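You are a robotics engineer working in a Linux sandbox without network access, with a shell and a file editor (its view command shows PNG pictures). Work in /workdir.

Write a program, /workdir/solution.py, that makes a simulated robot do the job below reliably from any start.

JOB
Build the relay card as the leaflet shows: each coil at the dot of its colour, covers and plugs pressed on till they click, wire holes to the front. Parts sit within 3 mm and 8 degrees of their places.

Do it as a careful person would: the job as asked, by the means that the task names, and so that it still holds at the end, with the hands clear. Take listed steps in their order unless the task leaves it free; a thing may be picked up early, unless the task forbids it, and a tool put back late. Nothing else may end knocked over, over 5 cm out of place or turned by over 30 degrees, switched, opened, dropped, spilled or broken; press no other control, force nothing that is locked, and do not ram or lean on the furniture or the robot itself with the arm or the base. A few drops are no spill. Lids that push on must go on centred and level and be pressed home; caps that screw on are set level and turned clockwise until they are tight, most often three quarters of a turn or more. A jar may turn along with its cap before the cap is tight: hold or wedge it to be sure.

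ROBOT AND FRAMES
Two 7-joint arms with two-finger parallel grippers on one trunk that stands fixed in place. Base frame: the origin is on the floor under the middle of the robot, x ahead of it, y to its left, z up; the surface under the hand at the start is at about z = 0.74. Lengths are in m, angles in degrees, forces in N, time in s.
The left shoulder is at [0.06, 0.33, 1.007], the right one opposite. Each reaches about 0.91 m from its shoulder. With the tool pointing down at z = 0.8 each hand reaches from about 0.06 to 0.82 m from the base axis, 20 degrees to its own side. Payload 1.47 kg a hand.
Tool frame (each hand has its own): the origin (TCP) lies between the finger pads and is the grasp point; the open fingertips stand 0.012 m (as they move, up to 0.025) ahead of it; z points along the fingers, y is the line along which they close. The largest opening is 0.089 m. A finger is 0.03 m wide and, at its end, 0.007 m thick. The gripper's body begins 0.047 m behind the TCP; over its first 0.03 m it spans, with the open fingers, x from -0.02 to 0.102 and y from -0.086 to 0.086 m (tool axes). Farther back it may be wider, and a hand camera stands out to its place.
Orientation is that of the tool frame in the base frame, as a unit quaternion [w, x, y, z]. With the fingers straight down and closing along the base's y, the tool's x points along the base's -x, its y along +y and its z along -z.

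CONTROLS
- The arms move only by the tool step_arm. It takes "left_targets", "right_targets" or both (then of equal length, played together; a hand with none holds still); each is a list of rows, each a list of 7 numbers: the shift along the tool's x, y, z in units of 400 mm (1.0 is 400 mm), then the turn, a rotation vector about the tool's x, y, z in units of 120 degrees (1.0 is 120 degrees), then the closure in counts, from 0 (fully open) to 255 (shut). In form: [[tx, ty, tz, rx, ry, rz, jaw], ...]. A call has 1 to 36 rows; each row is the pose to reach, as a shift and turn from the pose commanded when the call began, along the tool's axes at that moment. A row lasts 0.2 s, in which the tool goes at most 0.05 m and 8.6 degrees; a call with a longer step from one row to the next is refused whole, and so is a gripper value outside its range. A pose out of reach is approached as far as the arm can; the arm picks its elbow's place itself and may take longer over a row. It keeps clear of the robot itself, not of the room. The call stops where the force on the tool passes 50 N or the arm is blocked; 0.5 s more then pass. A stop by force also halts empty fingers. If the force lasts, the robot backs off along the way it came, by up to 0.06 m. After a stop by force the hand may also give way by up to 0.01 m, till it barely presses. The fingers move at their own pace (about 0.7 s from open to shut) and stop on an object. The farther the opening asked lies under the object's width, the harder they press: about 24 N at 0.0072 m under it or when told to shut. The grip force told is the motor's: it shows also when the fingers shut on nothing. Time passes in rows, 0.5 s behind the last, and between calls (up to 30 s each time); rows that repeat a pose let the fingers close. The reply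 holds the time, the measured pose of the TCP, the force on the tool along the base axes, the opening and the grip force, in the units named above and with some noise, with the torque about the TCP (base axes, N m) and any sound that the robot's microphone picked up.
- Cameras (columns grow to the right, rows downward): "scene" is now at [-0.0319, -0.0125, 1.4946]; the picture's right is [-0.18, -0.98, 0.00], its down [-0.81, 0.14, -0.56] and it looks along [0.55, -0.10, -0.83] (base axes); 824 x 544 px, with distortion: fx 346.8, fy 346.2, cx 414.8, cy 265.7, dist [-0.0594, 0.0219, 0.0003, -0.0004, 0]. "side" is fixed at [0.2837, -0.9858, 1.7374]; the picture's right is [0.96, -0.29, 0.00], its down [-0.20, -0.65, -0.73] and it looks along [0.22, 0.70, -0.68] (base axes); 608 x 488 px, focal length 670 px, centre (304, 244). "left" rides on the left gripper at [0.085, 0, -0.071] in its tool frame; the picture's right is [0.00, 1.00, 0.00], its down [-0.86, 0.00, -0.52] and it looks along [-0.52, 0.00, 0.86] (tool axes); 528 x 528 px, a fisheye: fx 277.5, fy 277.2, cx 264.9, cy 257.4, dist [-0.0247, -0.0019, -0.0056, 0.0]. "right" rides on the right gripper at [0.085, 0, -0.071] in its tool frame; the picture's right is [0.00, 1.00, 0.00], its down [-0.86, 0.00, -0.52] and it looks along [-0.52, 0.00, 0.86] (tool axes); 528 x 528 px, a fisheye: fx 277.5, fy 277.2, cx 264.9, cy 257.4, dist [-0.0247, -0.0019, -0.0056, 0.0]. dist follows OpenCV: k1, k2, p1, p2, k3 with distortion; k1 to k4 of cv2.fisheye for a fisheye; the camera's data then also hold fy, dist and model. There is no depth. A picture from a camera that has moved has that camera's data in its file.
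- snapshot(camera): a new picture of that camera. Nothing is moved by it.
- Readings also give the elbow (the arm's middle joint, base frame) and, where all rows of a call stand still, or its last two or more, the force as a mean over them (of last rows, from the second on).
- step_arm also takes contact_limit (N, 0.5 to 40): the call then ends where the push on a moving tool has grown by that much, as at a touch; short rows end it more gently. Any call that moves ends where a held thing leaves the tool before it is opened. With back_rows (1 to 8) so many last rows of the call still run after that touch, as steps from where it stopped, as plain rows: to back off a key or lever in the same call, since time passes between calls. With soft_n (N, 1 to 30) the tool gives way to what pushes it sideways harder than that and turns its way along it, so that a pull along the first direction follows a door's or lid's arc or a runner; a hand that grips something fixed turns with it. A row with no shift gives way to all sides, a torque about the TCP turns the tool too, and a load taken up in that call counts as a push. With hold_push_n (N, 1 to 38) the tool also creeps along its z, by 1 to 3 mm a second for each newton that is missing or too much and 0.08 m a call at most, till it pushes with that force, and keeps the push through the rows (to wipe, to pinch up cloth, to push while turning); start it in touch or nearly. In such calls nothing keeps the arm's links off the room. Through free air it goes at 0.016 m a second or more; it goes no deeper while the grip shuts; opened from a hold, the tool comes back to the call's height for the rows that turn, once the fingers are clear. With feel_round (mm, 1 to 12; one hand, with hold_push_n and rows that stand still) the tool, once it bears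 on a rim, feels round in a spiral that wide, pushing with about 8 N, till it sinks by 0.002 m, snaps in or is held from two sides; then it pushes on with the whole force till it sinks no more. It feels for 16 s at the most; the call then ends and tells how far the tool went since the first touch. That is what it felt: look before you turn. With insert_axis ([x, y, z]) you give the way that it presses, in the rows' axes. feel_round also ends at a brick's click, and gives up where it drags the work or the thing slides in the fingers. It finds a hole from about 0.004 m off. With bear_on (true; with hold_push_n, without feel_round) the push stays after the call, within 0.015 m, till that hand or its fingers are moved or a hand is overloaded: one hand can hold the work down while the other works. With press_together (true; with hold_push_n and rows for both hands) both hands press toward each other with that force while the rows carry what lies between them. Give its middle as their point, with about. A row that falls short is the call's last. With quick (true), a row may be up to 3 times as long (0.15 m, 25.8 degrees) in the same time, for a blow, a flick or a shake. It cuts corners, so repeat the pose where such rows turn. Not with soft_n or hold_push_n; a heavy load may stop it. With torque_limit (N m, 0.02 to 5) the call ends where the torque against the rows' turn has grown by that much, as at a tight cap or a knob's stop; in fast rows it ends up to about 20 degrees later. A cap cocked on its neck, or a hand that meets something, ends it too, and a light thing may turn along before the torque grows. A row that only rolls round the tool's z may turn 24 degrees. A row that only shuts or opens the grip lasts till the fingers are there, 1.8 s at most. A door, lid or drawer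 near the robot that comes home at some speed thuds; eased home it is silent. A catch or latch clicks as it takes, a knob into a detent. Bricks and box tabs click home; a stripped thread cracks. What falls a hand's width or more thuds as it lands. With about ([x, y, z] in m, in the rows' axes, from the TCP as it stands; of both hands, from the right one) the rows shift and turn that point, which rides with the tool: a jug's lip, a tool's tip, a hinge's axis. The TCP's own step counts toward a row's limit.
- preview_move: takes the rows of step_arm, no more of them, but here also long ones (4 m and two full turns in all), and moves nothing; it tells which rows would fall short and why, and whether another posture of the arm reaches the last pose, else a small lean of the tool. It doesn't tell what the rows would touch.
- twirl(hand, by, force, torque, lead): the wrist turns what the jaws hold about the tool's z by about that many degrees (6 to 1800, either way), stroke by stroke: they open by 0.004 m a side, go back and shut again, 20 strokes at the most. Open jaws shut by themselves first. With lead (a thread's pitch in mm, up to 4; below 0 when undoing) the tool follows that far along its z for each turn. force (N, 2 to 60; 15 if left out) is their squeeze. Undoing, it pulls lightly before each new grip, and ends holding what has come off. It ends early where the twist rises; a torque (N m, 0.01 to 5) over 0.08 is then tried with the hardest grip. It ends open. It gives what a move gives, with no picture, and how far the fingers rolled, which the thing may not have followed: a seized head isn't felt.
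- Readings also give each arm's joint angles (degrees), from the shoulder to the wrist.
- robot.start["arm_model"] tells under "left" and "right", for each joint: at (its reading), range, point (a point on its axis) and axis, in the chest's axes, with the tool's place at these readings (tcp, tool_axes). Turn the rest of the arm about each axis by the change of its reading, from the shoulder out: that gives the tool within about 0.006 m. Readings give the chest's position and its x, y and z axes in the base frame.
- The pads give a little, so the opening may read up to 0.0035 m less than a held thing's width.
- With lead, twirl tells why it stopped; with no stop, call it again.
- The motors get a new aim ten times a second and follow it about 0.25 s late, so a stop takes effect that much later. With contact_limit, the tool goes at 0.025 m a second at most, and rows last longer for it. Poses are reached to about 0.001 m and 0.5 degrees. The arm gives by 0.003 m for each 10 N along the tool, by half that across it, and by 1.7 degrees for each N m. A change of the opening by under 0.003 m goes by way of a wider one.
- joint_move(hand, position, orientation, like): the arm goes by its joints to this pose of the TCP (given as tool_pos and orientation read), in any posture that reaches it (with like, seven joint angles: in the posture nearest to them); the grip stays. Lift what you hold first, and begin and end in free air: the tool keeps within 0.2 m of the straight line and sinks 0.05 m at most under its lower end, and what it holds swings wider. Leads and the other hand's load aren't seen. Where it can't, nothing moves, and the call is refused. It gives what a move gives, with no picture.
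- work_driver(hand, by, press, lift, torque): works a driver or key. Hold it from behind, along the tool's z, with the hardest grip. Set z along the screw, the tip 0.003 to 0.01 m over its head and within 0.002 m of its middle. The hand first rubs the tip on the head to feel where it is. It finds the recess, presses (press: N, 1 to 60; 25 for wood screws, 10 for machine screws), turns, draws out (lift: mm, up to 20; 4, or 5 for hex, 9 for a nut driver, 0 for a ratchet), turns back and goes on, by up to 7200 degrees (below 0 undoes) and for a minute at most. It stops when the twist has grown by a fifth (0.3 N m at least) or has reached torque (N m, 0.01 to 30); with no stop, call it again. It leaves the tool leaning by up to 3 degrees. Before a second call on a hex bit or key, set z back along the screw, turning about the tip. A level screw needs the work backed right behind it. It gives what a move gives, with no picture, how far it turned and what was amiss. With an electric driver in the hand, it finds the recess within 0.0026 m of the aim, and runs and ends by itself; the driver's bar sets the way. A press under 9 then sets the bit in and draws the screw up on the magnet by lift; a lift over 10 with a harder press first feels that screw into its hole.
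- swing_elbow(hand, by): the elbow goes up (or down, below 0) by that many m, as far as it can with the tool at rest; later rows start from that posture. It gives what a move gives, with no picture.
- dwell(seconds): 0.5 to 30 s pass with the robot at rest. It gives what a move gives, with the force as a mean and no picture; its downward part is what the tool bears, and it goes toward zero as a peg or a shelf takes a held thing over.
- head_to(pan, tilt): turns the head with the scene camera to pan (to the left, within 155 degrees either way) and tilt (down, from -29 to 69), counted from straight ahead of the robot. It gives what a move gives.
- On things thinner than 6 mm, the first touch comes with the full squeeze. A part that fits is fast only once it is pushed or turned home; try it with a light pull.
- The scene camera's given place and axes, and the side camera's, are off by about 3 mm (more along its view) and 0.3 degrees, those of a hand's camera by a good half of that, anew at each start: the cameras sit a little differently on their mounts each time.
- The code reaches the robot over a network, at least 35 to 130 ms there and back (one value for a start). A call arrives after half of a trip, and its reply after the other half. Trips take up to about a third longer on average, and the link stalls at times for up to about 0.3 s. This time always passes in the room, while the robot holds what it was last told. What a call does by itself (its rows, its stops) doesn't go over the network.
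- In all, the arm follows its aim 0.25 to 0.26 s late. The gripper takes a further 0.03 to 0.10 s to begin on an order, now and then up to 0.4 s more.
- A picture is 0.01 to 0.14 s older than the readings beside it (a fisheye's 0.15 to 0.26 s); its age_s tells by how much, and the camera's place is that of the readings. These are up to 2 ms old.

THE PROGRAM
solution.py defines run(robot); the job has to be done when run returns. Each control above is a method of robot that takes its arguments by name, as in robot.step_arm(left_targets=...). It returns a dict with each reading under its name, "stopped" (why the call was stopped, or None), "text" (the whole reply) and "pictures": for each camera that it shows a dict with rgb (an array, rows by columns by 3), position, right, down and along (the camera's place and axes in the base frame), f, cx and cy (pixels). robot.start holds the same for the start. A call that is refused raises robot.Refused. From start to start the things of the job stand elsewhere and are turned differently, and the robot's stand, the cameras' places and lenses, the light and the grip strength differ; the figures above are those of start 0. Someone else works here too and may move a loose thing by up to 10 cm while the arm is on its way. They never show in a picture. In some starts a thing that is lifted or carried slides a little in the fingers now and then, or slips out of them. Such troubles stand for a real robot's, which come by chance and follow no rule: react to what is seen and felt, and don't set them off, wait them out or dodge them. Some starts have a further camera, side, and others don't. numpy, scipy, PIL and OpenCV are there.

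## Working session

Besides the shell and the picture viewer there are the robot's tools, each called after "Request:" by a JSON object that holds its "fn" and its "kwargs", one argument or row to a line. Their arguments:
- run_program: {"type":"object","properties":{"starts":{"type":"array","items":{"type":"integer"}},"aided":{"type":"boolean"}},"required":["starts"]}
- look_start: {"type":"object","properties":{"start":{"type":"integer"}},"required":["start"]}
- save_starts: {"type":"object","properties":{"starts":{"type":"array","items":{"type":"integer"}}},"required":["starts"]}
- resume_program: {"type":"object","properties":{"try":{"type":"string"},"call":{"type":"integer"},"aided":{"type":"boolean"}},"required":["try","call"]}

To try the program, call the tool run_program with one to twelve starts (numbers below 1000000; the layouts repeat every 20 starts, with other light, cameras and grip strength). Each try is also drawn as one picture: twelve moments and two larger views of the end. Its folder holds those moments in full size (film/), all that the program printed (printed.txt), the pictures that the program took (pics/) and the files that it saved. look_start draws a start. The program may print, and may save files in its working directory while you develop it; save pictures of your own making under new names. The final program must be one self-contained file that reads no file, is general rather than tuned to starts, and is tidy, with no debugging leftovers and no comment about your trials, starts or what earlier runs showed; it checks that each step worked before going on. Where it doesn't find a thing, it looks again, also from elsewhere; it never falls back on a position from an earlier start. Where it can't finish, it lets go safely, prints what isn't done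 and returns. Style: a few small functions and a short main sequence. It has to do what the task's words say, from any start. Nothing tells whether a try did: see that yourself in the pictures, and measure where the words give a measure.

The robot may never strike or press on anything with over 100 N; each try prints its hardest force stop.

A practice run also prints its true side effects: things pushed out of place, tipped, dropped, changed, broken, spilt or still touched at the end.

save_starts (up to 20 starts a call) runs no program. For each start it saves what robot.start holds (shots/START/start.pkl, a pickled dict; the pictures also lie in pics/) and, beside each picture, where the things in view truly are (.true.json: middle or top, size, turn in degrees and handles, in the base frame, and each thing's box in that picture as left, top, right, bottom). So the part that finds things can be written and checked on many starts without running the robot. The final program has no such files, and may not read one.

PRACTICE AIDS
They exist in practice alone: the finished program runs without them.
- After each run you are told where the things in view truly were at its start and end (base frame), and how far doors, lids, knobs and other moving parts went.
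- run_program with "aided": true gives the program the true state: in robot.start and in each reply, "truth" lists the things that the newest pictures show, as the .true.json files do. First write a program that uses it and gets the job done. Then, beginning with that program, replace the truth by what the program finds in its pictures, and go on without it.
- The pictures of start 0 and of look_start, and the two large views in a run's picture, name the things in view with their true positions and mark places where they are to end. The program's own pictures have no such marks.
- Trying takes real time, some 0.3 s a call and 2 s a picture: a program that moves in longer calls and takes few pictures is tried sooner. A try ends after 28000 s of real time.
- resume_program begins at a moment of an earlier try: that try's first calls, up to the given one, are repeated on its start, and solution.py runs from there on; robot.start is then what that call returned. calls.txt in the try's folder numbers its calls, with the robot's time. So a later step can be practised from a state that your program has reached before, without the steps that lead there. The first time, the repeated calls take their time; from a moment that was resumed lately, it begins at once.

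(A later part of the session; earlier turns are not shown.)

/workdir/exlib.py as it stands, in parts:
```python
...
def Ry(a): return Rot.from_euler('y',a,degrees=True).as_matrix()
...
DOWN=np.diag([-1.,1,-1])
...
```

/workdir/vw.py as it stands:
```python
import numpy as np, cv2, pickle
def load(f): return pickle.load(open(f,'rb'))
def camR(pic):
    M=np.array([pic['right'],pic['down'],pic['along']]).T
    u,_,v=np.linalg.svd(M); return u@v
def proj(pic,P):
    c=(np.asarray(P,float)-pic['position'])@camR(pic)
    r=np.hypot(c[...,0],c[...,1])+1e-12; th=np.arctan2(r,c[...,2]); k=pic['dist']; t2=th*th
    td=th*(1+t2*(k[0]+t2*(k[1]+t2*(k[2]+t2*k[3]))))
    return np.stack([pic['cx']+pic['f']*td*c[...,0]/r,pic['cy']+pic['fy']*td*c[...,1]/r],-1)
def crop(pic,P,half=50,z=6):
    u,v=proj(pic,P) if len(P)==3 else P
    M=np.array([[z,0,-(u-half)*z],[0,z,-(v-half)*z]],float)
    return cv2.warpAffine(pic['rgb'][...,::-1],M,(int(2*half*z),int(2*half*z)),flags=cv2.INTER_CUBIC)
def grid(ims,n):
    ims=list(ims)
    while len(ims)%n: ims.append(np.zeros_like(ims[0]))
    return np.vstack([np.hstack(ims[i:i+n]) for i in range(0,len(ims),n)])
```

View /workdir/v/a.png

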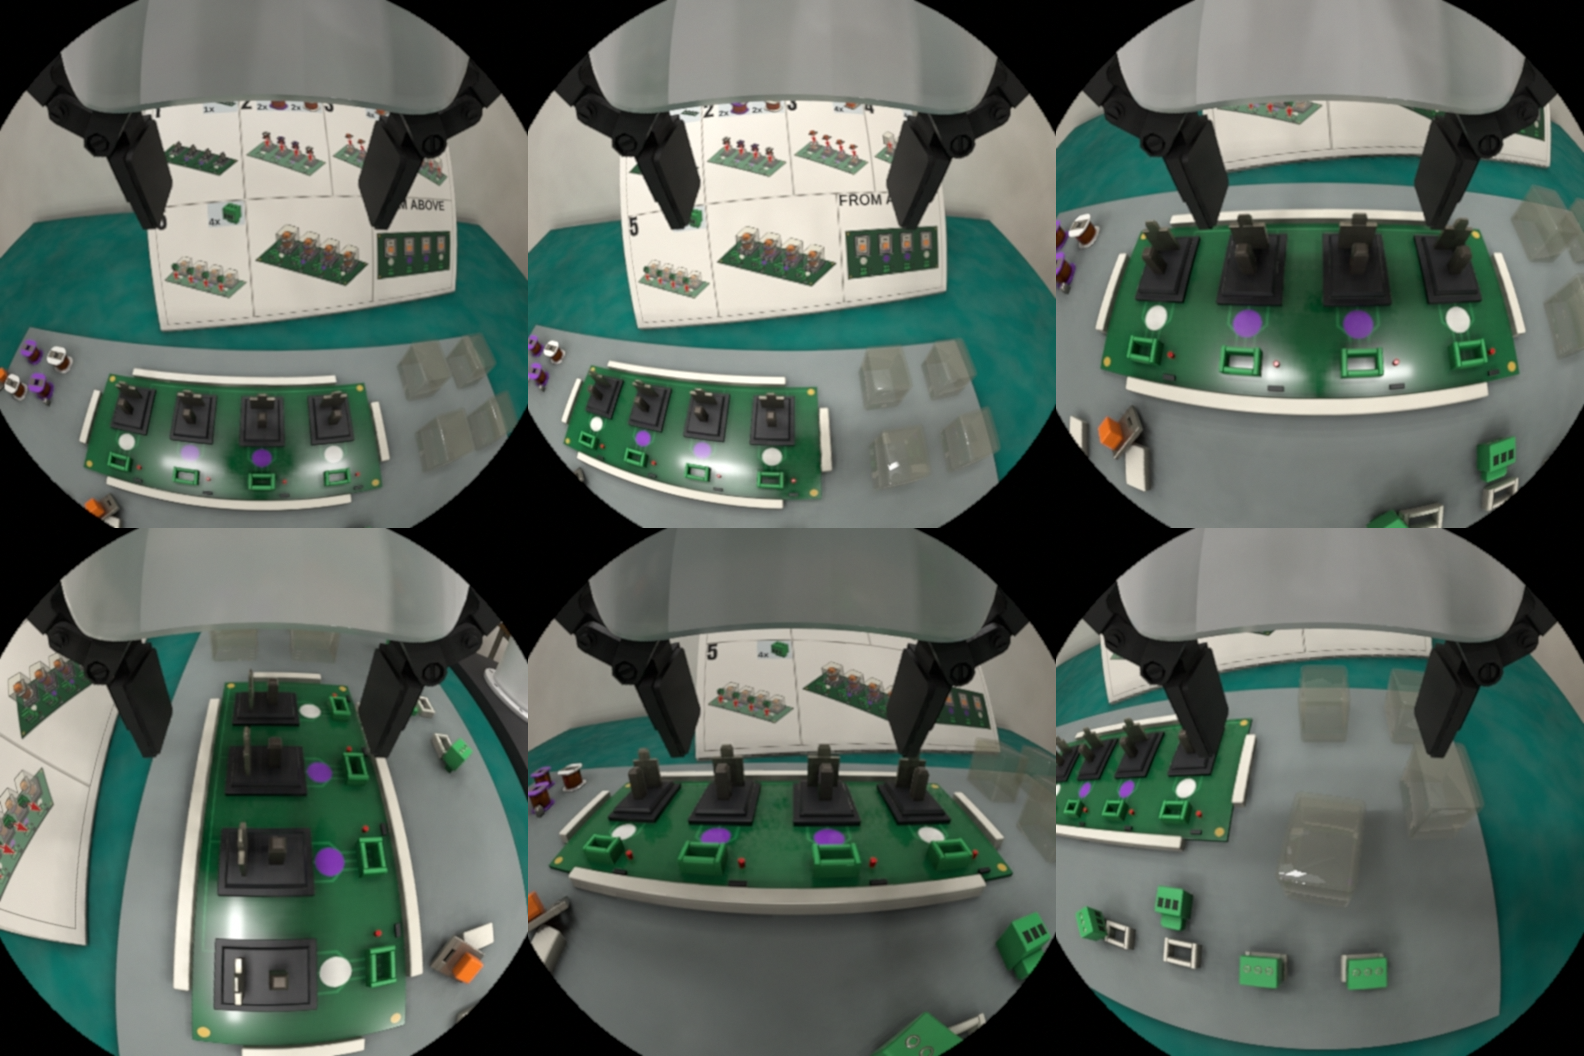

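View /workdir/v/b.png

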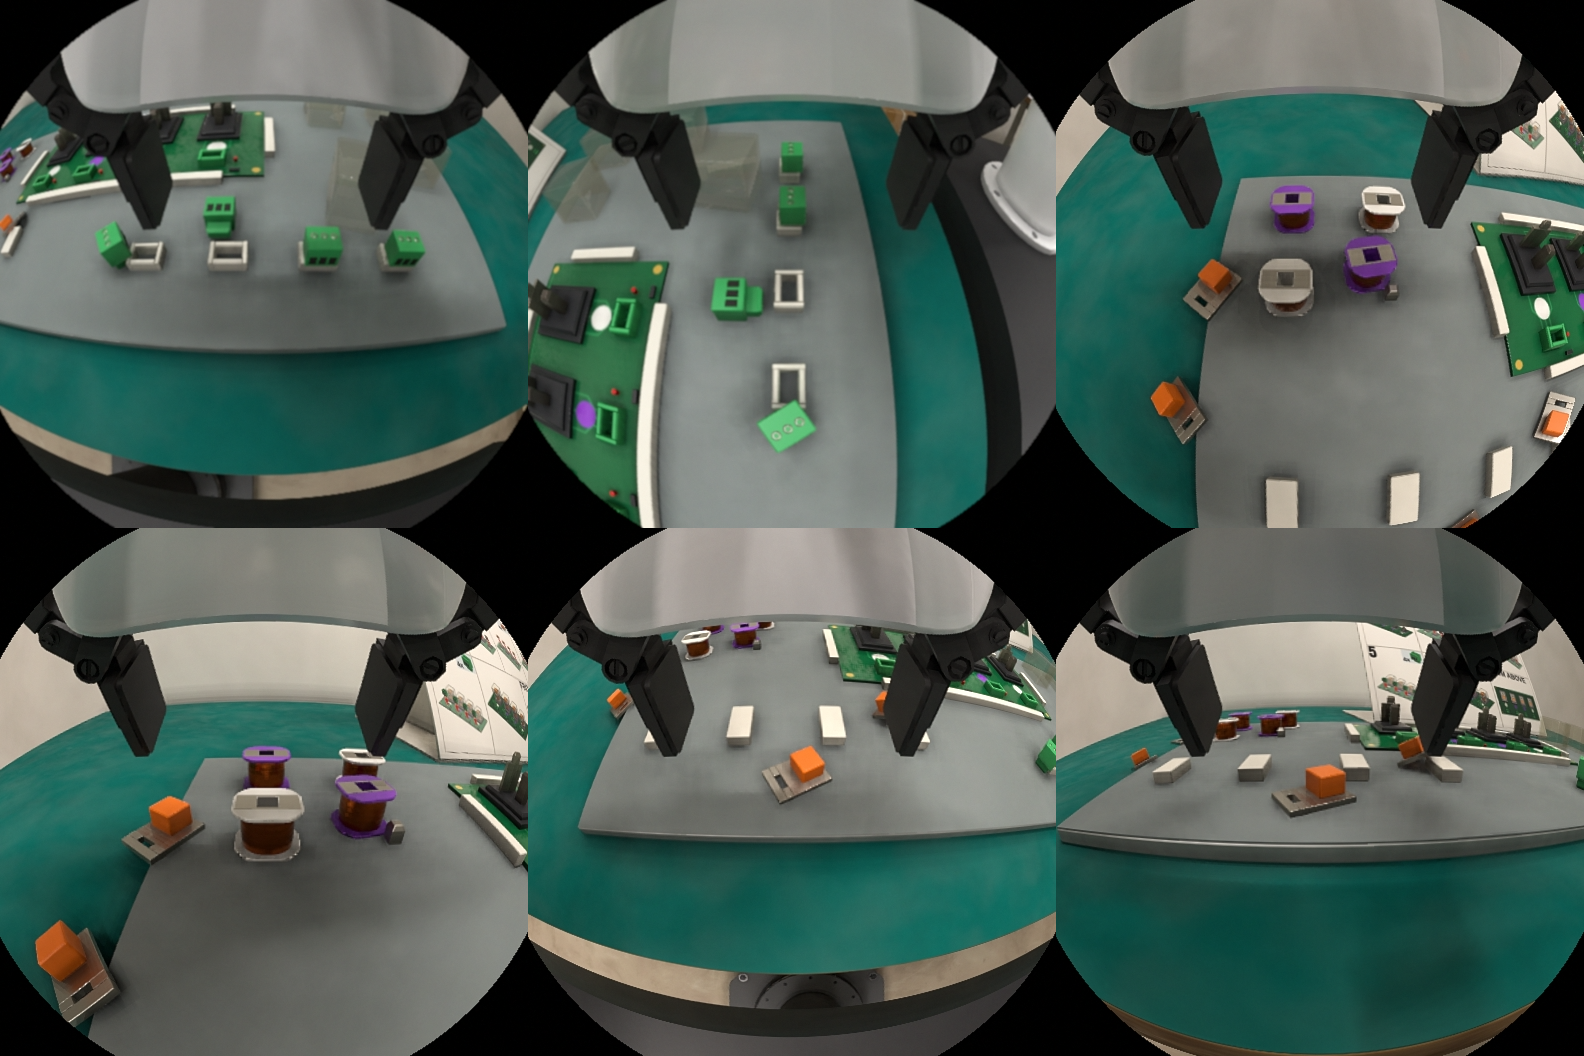

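```bash
cd /workdir; python -c "
from vw import *
D='runs/002_start8/'
P=lambda n: load(D+n+'.pkl')['pic']
r=lambda a:a[::-1,::-1]
L=[('card1',[0.465,-0.13,0.77]),('card3',[0.465,-0.13,0.77]),('card3',[0.465,-0.07,0.77]),('card3',[0.465,-0.01,0.77]),('card4',[0.465,-0.13,0.77]),('card2',[0.465,-0.13,0.77]),('coil1',[0.44,0.135,0.758]),('coil2',[0.44,0.135,0.758]),('coil1',[0.454,0.092,0.758]),('arm1',[0.294,0.047,0.755]),('arm2',[0.294,0.047,0.755]),('plug2',[0.33,-0.223,0.756])]
cv2.imwrite('v/a.png',grid([r(crop(P(n),p,55,3.6)) for n,p in L],4))
"
```

```text
(no output)
```

View /workdir/v/a.png

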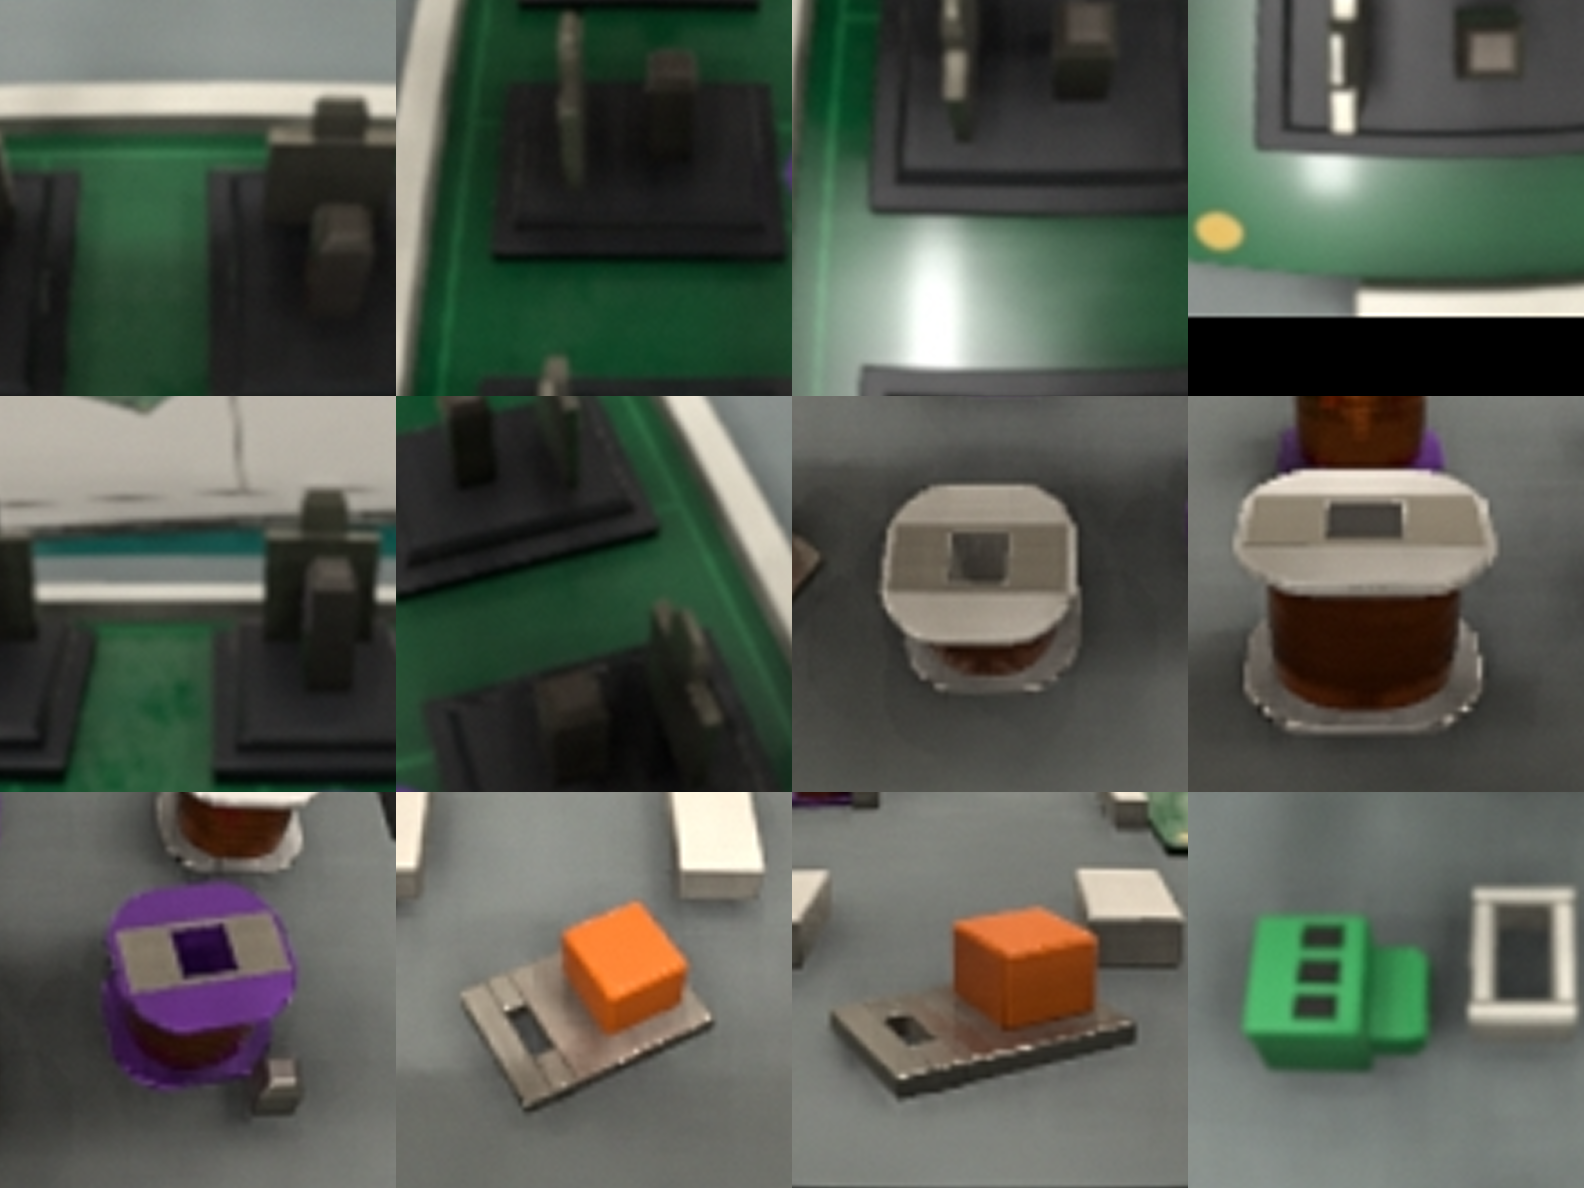

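```bash
cd /workdir; cat > iktest.py <<'E'
from exlib import *
st=pickle.load(open('shots/8/start.pkl','rb'))
def fk(m,q):
    R=np.eye(3); t=np.zeros(3); ax=[];pt=[]
    for a,p,d in zip(np.array(m['axis']),np.array(m['point']),np.radians(q-np.array(m['at']))):
        ax.append(R@a); pt.append(R@p+t)
        r=cv2.Rodrigues(a*d)[0]; t=t+R@(p-r@p); R=R@r
    P=R@m['tcp']+t; ax=np.array(ax)
    return P+[0,0,1.007],R@np.array(m['tool_axes']).T,np.vstack([np.cross(ax,P-np.array(pt)).T,ax.T])
def follow(m,q,p,R,W=np.ones(7)):
    p0,R0,_=fk(m,q); w=Rot.from_matrix(R@R0.T).as_rotvec()
    for s in np.linspace(0,1,12)[1:]:
        for it in range(4):
            a,b,J=fk(m,q)
            e=np.r_[p0+(p-p0)*s-a,Rot.from_matrix(Rot.from_rotvec(w*s).as_matrix()@R0@b.T).as_rotvec()]
            J=J*W
            q=q+np.degrees(W*(J.T@np.linalg.solve(J@J.T+1e-5*np.eye(6),e)))
    return q
if __name__=='__main__':
  O=np.array([0.45,-0.1,0.749])
  seq={'left':[([0.35,0.3,1.0],DOWN,[28.8, -39.1, -18.3, 143.6, -11.9, 74.4, -162.3]),([0.46,0.12,0.81],DOWN,[40.3, 11.2, -12.5, 131.7, 3.8, 37.6, -154.9]),([0.46,0.14,0.80],Ry(-30)@DOWN,[68.7, 11.3, -47.9, 144.2, -87.1, 3.2, -70.1]),([0.294,0.047,0.80],DOWN,[74.4, -1.4, -24.5, 150.8, -0.7, 30.3, -129.6]),([0.294,0.047,0.79],Ry(-35)@DOWN,[73.2, 0.0, -13.5, 155.1, -80.3, 30.2, -46.7])],
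  'right':[(O+[0.03,-0.05,0.2],Ry(-20)@DOWN,[86.9, -22.2, -57.5, 136.6, -41.7, 45.2, -124.2]),(O+[0.03,-0.13,0.2],Ry(-20)@DOWN,[76.4, -34.5, -56.9, 142.2, -49.5, 47.9, -129.0]),(O+[0.03,0.03,0.2],Ry(-20)@DOWN,[96.4, -8.0, -59.9, 129.4, -28.6, 41.9, -124.5]),(O+[0.01,-0.03,0.07],DOWN,[83.7, 17.6, -57.3, 132.1, 22.9, 40.3, -170.0])]}
  for h in seq:
    m=st['arm_model'][h]; q=np.array(m['at'])
    for p,R,J in seq[h]:
        print(h,np.round(follow(m,q,np.array(p),R),1),J, np.round((fk(m,np.array(J))[0]-p)*1000,1)); q=np.array(J)
E
python iktest.py
```

```text
left [  28.7  -39.2  -18.   143.7  -11.7   74.4 -162.3] [28.8, -39.1, -18.3, 143.6, -11.9, 74.4, -162.3] [ 0.8  1.  -0.2]
left [  40.9   11.5  -13.1  131.9    4.3   37.  -155.5] [40.3, 11.2, -12.5, 131.7, 3.8, 37.6, -154.9] [-0.3 -0.3  2.4]
left [ 63.    9.8 -42.2 144.5 -86.3   4.6 -72. ] [68.7, 11.3, -47.9, 144.2, -87.1, 3.2, -70.1] [-0.1 -0.9 -1.3]
left [  77.1   -0.8  -26.8  149.8   -0.7   31.  -129. ] [74.4, -1.4, -24.5, 150.8, -0.7, 30.3, -129.6] [-1.2  4.3 -1.3]
left [ 73.3  -0.4 -14.  155.5 -80.9  30.  -46.4] [73.2, 0.0, -13.5, 155.1, -80.3, 30.2, -46.7] [-0.7 -2.1 -0.4]
right [  87.   -22.9  -57.6  137.   -42.4   45.  -123.5] [86.9, -22.2, -57.5, 136.6, -41.7, 45.2, -124.2] [ 0.5 -0.1 -0.3]
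right [  76.3  -33.4  -56.9  141.9  -48.9   47.7 -129.4] [76.4, -34.5, -56.9, 142.2, -49.5, 47.9, -129.0] [-1.4  0.8  1.4]
right [  98.9   -9.   -62.   129.6  -30.1   41.9 -123.6] [96.4, -8.0, -59.9, 129.4, -28.6, 41.9, -124.5] [ 1.4 -1.8 -0. ]
right [  82.7   16.9  -56.3  131.9   21.8   40.6 -169.4] [83.7, 17.6, -57.3, 132.1, 22.9, 40.3, -170.0] [ 0.2 -0.5 -1.8]
```

```bash
cd /workdir; cat > exlib.py <<'E'
import numpy as np, cv2, pickle, time
from scipy.spatial.transform import Rotation as Rot
def quat2R(q): return Rot.from_quat([q[1],q[2],q[3],q[0]]).as_matrix()
def Rz(a): return Rot.from_euler('z',a,degrees=True).as_matrix()
def Ry(a): return Rot.from_euler('y',a,degrees=True).as_matrix()
def Rx(a): return Rot.from_euler('x',a,degrees=True).as_matrix()
DOWN=np.diag([-1.,1,-1])
def split(R):
    x,y,z,w=Rot.from_matrix(R@DOWN.T).as_quat(); yaw=(np.degrees(2*np.arctan2(z,w))+180)%360-180
    return Rot.from_matrix(R@DOWN.T@Rz(-yaw)).as_rotvec(),yaw
class Arm:
    def __init__(s,robot,h,S): s.r=robot; s.h=h; s.S=S; s.jaw=0; s.sg=1 if h=='left' else -1
    @property
    def p(s): return np.array(s.S['last'][s.h+'_tool_pos'])
    @property
    def R(s): return quat2R(s.S['last'][s.h+'_orientation'])
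    def go(s,p=None,R=None,jaw=None,step=0.03,hold=2,**k):
        p=s.p if p is None else np.array(p,float); R=s.R if R is None else R
        if jaw is not None: s.jaw=jaw
        t0,y0=split(s.R); t1,y1=split(R)
        az=lambda p: np.degrees(np.arctan2(p[1]-s.sg*.33,p[0]-.06))
        j7=s.S['last'][s.h+'_joint angles'][6]
        y1=min((y1-360,y1,y1+360),key=lambda y: abs(j7+s.sg*(y-y0-az(p)+az(s.p))))
        ang=abs(y1-y0)+np.degrees(np.linalg.norm(t1-t0))
        n=int(max(1,np.ceil(np.linalg.norm(p-s.p)/step),np.ceil(ang/8)))
        p0=s.p
        poses=[(p0+(p-p0)*u,Rot.from_rotvec(t0+(t1-t0)*u).as_matrix()@Rz(y0+(y1-y0)*u)@DOWN) for u in list(np.arange(1,n)/n)+[1-0.3/n]+[1]*(1+hold)]
        while poses:
            rows=[[*(s.R.T@(a-s.p)/0.4),*(np.degrees(Rot.from_matrix(s.R.T@b).as_rotvec())/120),s.jaw] for a,b in poses[:30]]; poses=poses[30:]
            rows=[[*(np.array(rows[0][:6])/2),s.jaw]]+rows
            o=s.r.step_arm(**{s.h+'_targets':[[float(v) for v in r] for r in rows]},**k); s.S['last']=o
        print(s.h,'go',np.round(p,4),'err',np.round((s.p-p)*1000,1),np.round(np.degrees(Rot.from_matrix(s.R@R.T).as_rotvec()),2),o['stopped'],'F',o[s.h+'_contact_force'],'w',o[s.h+'_gripper_width'],o[s.h+'_gripper_force'],'J',o[s.h+'_joint angles'], o['clock'])
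        return o
    def view(s,name,P,yaw,el,d=0.15,off=0):
        # camera at distance d from P, ray el degrees from the vertical; tool tilts when el-off differs from 0..
        R=Rz(yaw)@Ry(-off)@DOWN
        ray=Rz(yaw)@np.array([np.sin(np.radians(el)),0,-np.cos(np.radians(el))])
        p=np.array(P)-ray*d-R@[0.085,0,-0.071]
        assert p[2]>0.805,(name,p)
        s.go(p,R); s.snap(name)
    def snap(s,name,cam=None):
        o=s.r.snapshot(camera=cam or s.h)
        pic=o['pictures'][cam or s.h]
        pickle.dump(dict(pic=pic,p=s.p,R=s.R,truth=o.get('truth'),w=s.S['last'][s.h+'_gripper_width'],h=s.h,last={k:v for k,v in s.S['last'].items() if k!='pictures'}),open(name+'.pkl','wb'))
        return o
E
cat exlib.py > solution.py; cat >> solution.py <<'E'
def run(robot):
    S={'last':robot.start}; L=Arm(robot,'left',S); R=Arm(robot,'right',S)
    O=np.array([0.45,0.05,0.752])
    L.go([0.35,0.42,1.0],Rz(60)@DOWN,hold=0)
    for i in range(3):
        o=robot.dwell(seconds=0.5); print(o['clock'],o['left_tool_pos'],o['left_orientation']); S['last']=o
    print(robot.preview_move(left_targets=[[0,0,0,0,0,1.4,0],[-2,0,0,0,0,0,0]]))
    for i,(yaw,el,d,off,dy) in enumerate([(-10,10,0.17,0,0),(-30,50,0.2,25,0),(-90,25,0.18,0,0),(-90,55,0.19,25,0.03),(-180,15,0.17,0,0),(-270,25,0.18,0,0),(-270,55,0.19,25,-0.03)]):
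        R.view('rc%d'%i,O+[0,dy,0],yaw,el,d,off)
    for i,(yaw,el,d,off) in enumerate([(-270,30,0.16,0),(-180,0,0.14,0),(-135,50,0.18,25),(-90,30,0.16,0),(-30,55,0.18,25)]):
        R.view('cov%d'%i,[0.41,-0.16,0.77],yaw,el,d,off)
    for i,(yaw,el,d,off) in enumerate([(0,35,0.15,0),(-90,60,0.16,30),(-180,60,0.16,30),(-180,0,0.125,0)]):
        R.view('plug%d'%i,[0.31,-0.03,0.761],yaw,el,d,off)
    R.go([0.42,-0.2,0.95],Rz(-90)@DOWN,jaw=200)
    for i,(yaw,el,d,off,dy) in enumerate([(10,10,0.17,0,0),(30,50,0.2,25,0),(90,25,0.18,0,0),(180,15,0.17,0,0),(270,25,0.18,0,0)]):
        L.view('lc%d'%i,O+[0,dy,0],yaw,el,d,off)
    for i,(yaw,el,d,off) in enumerate([(261,60,0.16,30),(171,60,0.16,30),(171,0,0.125,0),(81,60,0.16,30)]):
        L.view('arm%d'%i,[0.299,0.161,0.755],yaw,el,d,off)
    for i,(yaw,el,d,off) in enumerate([(90,0,0.125,0),(180,40,0.16,0),(270,60,0.16,30)]):
        L.view('coil%d'%i,[0.44,0.285,0.758],yaw,el,d,off)
    L.go([0.45,0.1,0.9],Rz(0)@DOWN)
    for i,(y,z) in enumerate([(0.1,0.93),(0.0,0.93),(-0.04,0.85),(0.06,0.85),(0.15,0.85)]):
        L.go([0.58,y,z],Ry(-25)@DOWN); L.snap('leaf%d'%i)
    L.go([0.42,0.1,0.95],Rz(-90)@DOWN)
    R.go([0.42,-0.1,0.90],Rz(-180)@DOWN,jaw=200)
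    L.go([0.42,0.0,0.95],Rz(-90)@Ry(-60)@DOWN); L.snap('f0')
    R.go([0.42,-0.1,0.90],Rz(90)@DOWN,jaw=200); L.snap('f1')
    R.go(jaw=120,hold=4); L.snap('f2')
    R.go(jaw=0,hold=4); L.snap('f3')
E
```

```text
(no output)
```

Request:
{"fn": "run_program", "kwargs": {
  "starts": [2],
  "aided": true
}}

```text
start 2: the program ran to its end; ended at 141 s after 83 calls; force stops 0; side effects: none; picture: runs/003_start2/film.png
truly, at the start (base frame, m): white coil middle [0.495, 0.23, 0.758], turned -90.0 degrees; relay armature middle [0.299, 0.161, 0.755], turned 81.0 degrees; purple coil middle [0.495, 0.285, 0.758], turned -90.0 degrees; relay armature middle [0.351, -0.029, 0.755], turned 12.0 degrees; purple coil middle [0.44, 0.23, 0.758], turned -90.0 degrees; relay armature middle [0.248, -0.116, 0.752], turned 52.0 degrees; white coil middle [0.44, 0.285, 0.758], turned -90.0 degrees; relay armature middle [0.231, -0.054, 0.746], turned -163.0 degrees; clear relay cover middle [0.501, -0.166, 0.77], turned -49.0 degrees; green terminal plug middle [0.31, -0.03, 0.761], turned -90.0 degrees; clear relay cover middle [0.49, -0.23, 0.77], turned -90.0 degrees; green terminal plug middle [0.31, -0.08, 0.761], turned -90.0 degrees; clear relay cover middle [0.41, -0.16, 0.77], turned -90.0 degrees; green terminal plug middle [0.31, -0.13, 0.761], turned -90.0 degrees; clear relay cover middle [0.424, -0.225, 0.77], turned 176.0 degrees; green terminal plug middle [0.31, -0.18, 0.761], turned -90.0 degrees
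truly, at the end (base frame, m): white coil middle [0.495, 0.23, 0.758], turned -90.0 degrees; relay armature middle [0.299, 0.161, 0.755], turned 81.0 degrees; purple coil middle [0.495, 0.285, 0.758], turned -90.0 degrees; relay armature middle [0.351, -0.029, 0.755], turned 12.0 degrees; purple coil middle [0.44, 0.23, 0.758], turned -90.0 degrees; relay armature middle [0.248, -0.116, 0.752], turned 52.0 degrees; white coil middle [0.44, 0.285, 0.758], turned -90.0 degrees; relay armature middle [0.231, -0.054, 0.746], turned -163.0 degrees; clear relay cover middle [0.501, -0.166, 0.77], turned -49.0 degrees; green terminal plug middle [0.31, -0.03, 0.761], turned -90.0 degrees; clear relay cover middle [0.49, -0.23, 0.77], turned -90.0 degrees; green terminal plug middle [0.31, -0.08, 0.761], turned -90.0 degrees; clear relay cover middle [0.41, -0.16, 0.77], turned -90.0 degrees; green terminal plug middle [0.31, -0.13, 0.761], turned -90.0 degrees; clear relay cover middle [0.424, -0.225, 0.77], turned 176.0 degrees; green terminal plug middle [0.31, -0.18, 0.761], turned -90.0 degrees
319 0.816 ] err [-0.9  0.1 -0.2] [-0.16 -0.15 -0.11] None F [-0.1, -0.1, 1.5] w 0.089 0.0 J [143.5, 43.4, -88.0, 144.1, 24.0, 59.2, -68.0] 95.5
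left go [0.44  0.37  0.812] err [-0.4 -0.2  0.1] [ 0.24  0.08 -0.16] None F [0.4, 0.1, -0.3] w 0.089 0.2 J [94.9, 1.7, -100.6, 146.5, 2.7, 34.0, -98.0] 98.8
left go [0.4578 0.285  0.8096] err [0.9 1.2 1.1] [0.   0.   0.23] None F [-0.2, 0.3, 0.5] w 0.089 0.1 J [87.6, 20.4, -79.9, 141.0, 32.4, 39.9, -17.3] 102.7
left go [0.44   0.3145 0.819 ] err [ 0.3  0.9 -0.9] [-0.1  -0.21  0.14] None F [0.4, 0.1, 0.3] w 0.089 0.0 J [65.5, 20.6, -79.1, 139.4, 58.3, 63.1, 35.4] 107.0
left go [0.45 0.1  0.9 ] err [-1.1 -1.8  0.6] [ 0.    0.   -0.23] None F [0.8, 0.2, -0.5] w 0.089 0.1 J [110.2, 58.2, -98.2, 121.8, 58.7, 80.0, 168.7] 111.6
left go [0.58 0.1  0.93] err [ 0.7  1.3 -0.9] [0.09 0.4  0.14] None F [0.4, -1.1, 0.0] w 0.089 0.0 J [101.0, 64.4, -94.0, 116.1, 72.0, 58.6, 163.5] 114.0
left go [0.58 0.   0.93] err [0.6 0.2 0.3] [ 0.05 -0.07 -0.22] None F [-0.2, -0.5, 0.1] w 0.089 0.0 J [100.2, 75.2, -96.0, 103.4, 76.2, 67.2, 175.2] 116.2
left go [ 0.58 -0.04  0.85] err [-0.1 28.1 56.7] [ 0.05 -0.07 -0.22] None F [-0.1, 0.3, 0.1] w 0.089 0.1 J [98.2, 90.3, -103.3, 102.6, 89.4, 78.0, 175.2] 117.3
left go [0.58 0.06 0.85] err [0.2 0.1 0.9] [ 0.06 -0.07  0.25] None F [0.1, -0.4, -0.9] w 0.089 0.1 J [99.9, 93.2, -97.0, 114.2, 96.0, 73.3, 165.6] 119.5
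left go [0.58 0.15 0.85] err [ 0.7 -1.4  0.4] [-0.39 -0.18  0.15] None F [-0.1, 0.1, -0.2] w 0.089 0.1 J [97.1, 92.0, -96.7, 123.5, 99.6, 74.3, 152.8] 121.5
left go [0.42 0.1  0.95] err [-0.4  1.5 -0.7] [ 0.08  0.24 -0.32] None F [0.2, -0.2, -0.9] w 0.089 0.1 J [109.8, 75.3, -112.6, 121.2, 65.2, 101.0, 73.0] 125.9
right go [ 0.42 -0.1   0.9 ] err [ 0.  -0.3  0.2] [0.34 0.34 0.23] None F [0.3, -0.2, 0.4] w 0.0192 0.1 J [126.2, 25.6, -98.8, 130.6, 30.8, 57.8, 8.5] 129.7
left go [0.42 0.   0.95] err [-0.6  0.5  0.1] [ 0.09 -0.32  0.09] None F [-0.2, 0.7, 0.1] w 0.089 0.1 J [110.9, 53.7, -102.0, 140.5, 109.1, 101.2, 57.8] 132.6
right go [ 0.42 -0.1   0.9 ] err [ 0.4 -0.4  0.2] [-0.32 -0.32  0.16] None F [0.3, 1.4, 0.5] w 0.0192 0.1 J [120.0, 47.8, -99.4, 128.4, 50.2, 70.9, 84.8] 136.4
right go [ 0.4204 -0.1004  0.9002] err [-0.1  0.1 -0.1] [0. 0. 0.] None F [-0.1, -0.1, -0.1] w 0.047 0.1 J [120.0, 47.7, -99.4, 128.4, 50.2, 70.9, 84.8] 138.8
right go [ 0.4203 -0.1003  0.9001] err [0. 0. 0.] [0. 0. 0.] None F [0.5, -0.4, 0.7] w 0.0887 0.1 J [120.0, 47.7, -99.4, 128.4, 50.2, 70.9, 84.8] 141.2
```

```bash
cd /workdir; ls runs; head -32 runs/003*/printed.txt | cut -c1-700
```

```text
002_start8
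003_start2
left go [0.35 0.42 1.  ] err [ 0.6  0.8 -1.1] [-0.26 -0.02 -0.1 ] None F [0.3, -0.8, -0.5] w 0.089 0.1 J [37.0, -48.4, -40.9, 140.5, -29.4, 81.1, -108.0] 2.8
3.8 [0.3508, 0.4204, 0.9991] [0.0, -0.498, 0.867, -0.002]
4.8 [0.3508, 0.4204, 0.9991] [0.0, -0.498, 0.867, -0.002]
5.9 [0.3508, 0.4204, 0.9991] [0.0, -0.498, 0.867, -0.002]
{'stopped': None, 'text': 'left hand would fall short: row 1, 2 (row 1: joint 2, 7 at its end (1 is at the shoulder); short by 0.002 m and 44.0 degrees; no clear posture reaches the last pose from here)', 'left hand would fall short': 'row 1, 2 (row 1: joint 2, 7 at its end (1 is at the shoulder); short by 0.002 m and 44.0 degrees; no clear posture reaches the last pose from here)', 'truth': [{'name': 'white coil', 'centre': [0.495, 0.23, 0.758], 'size': [0.026, 0.024, 0.019], 'yaw': -90.0, 'tilt': 0, 'foot_top_z': [0.749, 0.768]}, {'name': 'relay armature', 'centre': [0.299, 0.161, 0.755], 'size': [0.022, 0.031, 0.013], 'yaw': 81.0, 'tilt': 0, 'foot_top_z': [0.749, 0.762]}, {'name': 'purple
right go [0.5046 0.0404 0.8484] err [0.2 0.9 1. ] [0.01 0.11 0.02] None F [-0.3, -0.5, 0.3] w 0.0889 0.1 J [59.8, 30.1, -23.6, 98.8, 14.4, 54.2, -139.5] 9.7
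right go [0.41   0.0731 0.8521] err [ 0.3 -0.4 -2.6] [-0.2  -0.17  0.17] None F [0.4, 0.3, -0.9] w 0.0889 0.0 J [94.4, 25.6, -40.4, 114.6, -12.8, 44.8, -84.1] 12.3
right go [0.45   0.0411 0.8441] err [-1.  -0.5  1.4] [ 0.24  0.08 -0.16] None F [0.4, 0.5, -0.5] w 0.0889 0.0 J [78.4, 26.0, -38.5, 110.2, 21.0, 50.7, -60.6] 15.9
right go [0.45   0.1286 0.8326] err [ 0.5 -0.5 -0.4] [-0.07  0.1   0.06] None F [0.4, -0.6, -0.3] w 0.0889 0.3 J [73.4, 58.6, -35.7, 58.1, 13.3, 89.1, -45.0] 18.1
right go [0.409  0.05   0.8452] err [-0.3  0.4  0.4] [-0.34  0.11  0.11] None F [0.3, -0.1, -0.7] w 0.0889 0.1 J [101.0, 31.6, -59.3, 113.9, 33.6, 54.0, 24.3] 22.5
right go [0.45   0.0589 0.8441] err [-0.1 -0.   0.1] [ 0.41 -0.24 -0.16] None F [0.1, 0.0, -0.1] w 0.0889 0.0 J [100.6, 47.7, -69.1, 104.5, 50.1, 64.5, 103.5] 26.3
right go [ 0.45   -0.0286  0.8326] err [-1.1 -0.8  0.1] [-0.25 -0.29  0.18] None F [0.3, -0.9, -0.4] w 0.0889 0.1 J [97.9, 28.0, -69.9, 129.5, 70.4, 50.2, 70.3] 28.5
right go [ 0.41   -0.155   0.8376] err [ 1.1  0.5 -0.7] [ 0.49  0.32 -0.32] None F [0.0, -0.6, 0.0] w 0.0889 0.0 J [118.5, 35.4, -93.5, 140.0, 46.9, 53.3, 81.9] 30.9
right go [ 0.325 -0.16   0.839] err [ 0.  -0.3 -0.4] [-0.23 -0.   -0.  ] None F [0.0, 0.1, -0.2] w 0.0889 0.0 J [156.0, 31.6, -119.9, 156.1, 37.5, 47.8, 4.5] 34.7
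right go [ 0.4318 -0.1382  0.8573] err [-0.8  1.2  1.1] [-0.03 -0.01 -0.06] None F [0.1, 0.4, 0.5] w 0.0889 0.1 J [81.6, 28.7, -57.2, 112.1, 15.0, 76.5, -28.9] 37.9
right go [ 0.41   -0.165   0.8376] err [ 0.8 -0.4 -0.6] [0.16 0.   0.16] None F [0.3, -0.2, 0.4] w 0.0889 0.0 J [84.7, -6.1, -59.9, 144.2, -8.2, 39.1, -58.9] 41.1
right go [ 0.375  -0.1398  0.8448] err [ 0.1 -1.1 -1. ] [-0.01 -0.25 -0.27] None F [-0.3, -0.4, 0.1] w 0.0889 0.1 J [82.8, -13.9, -42.8, 152.6, -54.0, 42.2, -66.9] 44.7
right go [ 0.309  -0.03    0.8129] err [-1.4  0.1  0.9] [-0.23  0.11  0.34] None F [0.7, 0.8, -1.0] w 0.0889 0.1 J [102.3, 1.2, -51.6, 144.7, 1.5, 34.9, -130.8] 47.5
right go [ 3.10e-01 -5.00e-04  8.22e-01] err [ 1.3  1.  -0.5] [-0.1  -0.1  -0.06] None F [-0.7, 0.4, 1.3] w 0.0889 0.0 J [112.1, 36.6, -58.1, 114.0, 13.5, 71.5, -44.3] 52.1
right go [ 0.3395 -0.03    0.822 ] err [-1.4 -0.6 -0. ] [ 0.11  0.38 -0.03] None F [0.0, -0.7, 0.1] w 0.0889 0.0 J [93.8, 37.8, -64.3, 115.3, 46.3, 84.9, 5.8] 56.9
right go [ 0.225 -0.03   0.815] err [ 0.4 -0.2 -0.6] [ 0.23  0.11 -0.23] None F [-0.4, 0.7, -0.2] w 0.0889 0.2 J [163.0, 39.1, -98.6, 150.1, 53.3, 51.3, 22.1] 59.1
right go [ 0.42 -0.2   0.95] err [-0.1  2.   1.6] [-0.32 -0.32  0.16] None F [-0.4, -0.9, -0.7] w 0.0192 0.1 J [150.4, 22.9, -134.3, 135.2, 17.9, 62.2, -84.8] 62.9
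left go [0.5046 0.0596 0.8484] err [ 0.9  0.2 -2.2] [ 0.47 -0.07  0.33] None F [-0.4, 0.6, 0.5] w 0.089 0.0 J [70.3, 24.0, -42.2, 113.8, 20.4, 49.9, -152.6] 67.2
left go [0.41   0.0269 0.8521] err [0.6 1.3 2.3] [-0.44 -0.11 -0.06] None F [0.1, -0.1, 0.8] w 0.089 0.1 J [117.6, 16.3, -69.6, 134.0, -15.4, 35.9, -88.3] 69.8
left go [0.45   0.0589 0.8441] err [0.4 0.1 0.1] [ 0.32  0.16 -0.16] None F [0.0, 0.4, 0.1] w 0.089 0.0 J [91.7, 20.9, -59.2, 124.2, 24.2, 47.7, -72.8] 73.4
left go [0.409  0.05   0.8452] err [-1.3 -0.6 -0.2] [0.   0.23 0.23] None F [0.7, -0.1, -0.2] w 0.089 0.1 J [115.4, 31.5, -80.3, 129.0, 40.3, 53.0, 9.8] 77.2
left go [0.45   0.0411 0.8441] err [ 0.6  0.3 -0. ] [-0.24 -0.08  0.  ] None F [-0.3, -0.2, 0.2] w 0.089 0.1 J [107.3, 50.8, -82.5, 118.9, 56.9, 66.7, 88.1] 81.0
left go [0.3036 0.1901 0.816 ] err [-0.2 -0.9 -0.5] [0.18 0.05 0.17] None F [0.3, -0.3, 0.7] w 0.089 0.1 J [133.0, 36.3, -119.0, 163.9, 71.8, 67.0, 39.2] 84.0
left go [0.3281 0.1564 0.816 ] err [ 0.1 -0.1  0.7] [ 0.05 -0.23 -0.05] None F [-0.4, 0.2, -0.2] w 0.089 0.1 J [94.3, 23.7, -69.5, 131.8, 28.8, 73.9, -5.0] 88.8
left go [0.215  0.1743 0.809 ] err [0.6 0.3 0.6] [-0.1   0.24 -0.18] None F [-0.3, -0.2, 0.7] w 0.089 0.0 J [175.2, 61.6, -115.7, 172.3, 61.0, 65.4, -6.4] 91.0
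left go [0.2944 0.1319 0.816 ] err [-0.9  0.1 -0.2] [-0.16 -0.15 -0.11] None F [-0.1, -0.1, 1.5] w 0.089 0.0 J [143.5, 43.4, -88.0, 144.1, 24.0, 59.2, -68.0] 95.5
left go [0.44  0.37  0.812] err [-0.4 -0.2  0.1] [ 0.24  0.08 -0.16] None F [0.4, 0.1, -0.3] w 0.089 0.2 J [94.9, 1.7, -100.6, 146.5, 2.7, 34.0, -98.0] 98.8
```

```bash
cd /workdir; python -c "
from vw import *
D='runs/003_start2/'
P=lambda n: load(D+n+'.pkl')['pic']
r=lambda a:a[::-1,::-1]
cv2.imwrite('v/a.png',grid([r(crop(P(n),(264,270),160,2.4)) for n in 'leaf0 leaf1 leaf2 leaf3'.split()],2))
cv2.imwrite('v/b.png',grid([P(n)['rgb'][::-1,::-1,::-1] for n in 'f0 f1 f2 cov0 cov1 cov2'.split()],3))
"
```

```text
(no output)
```

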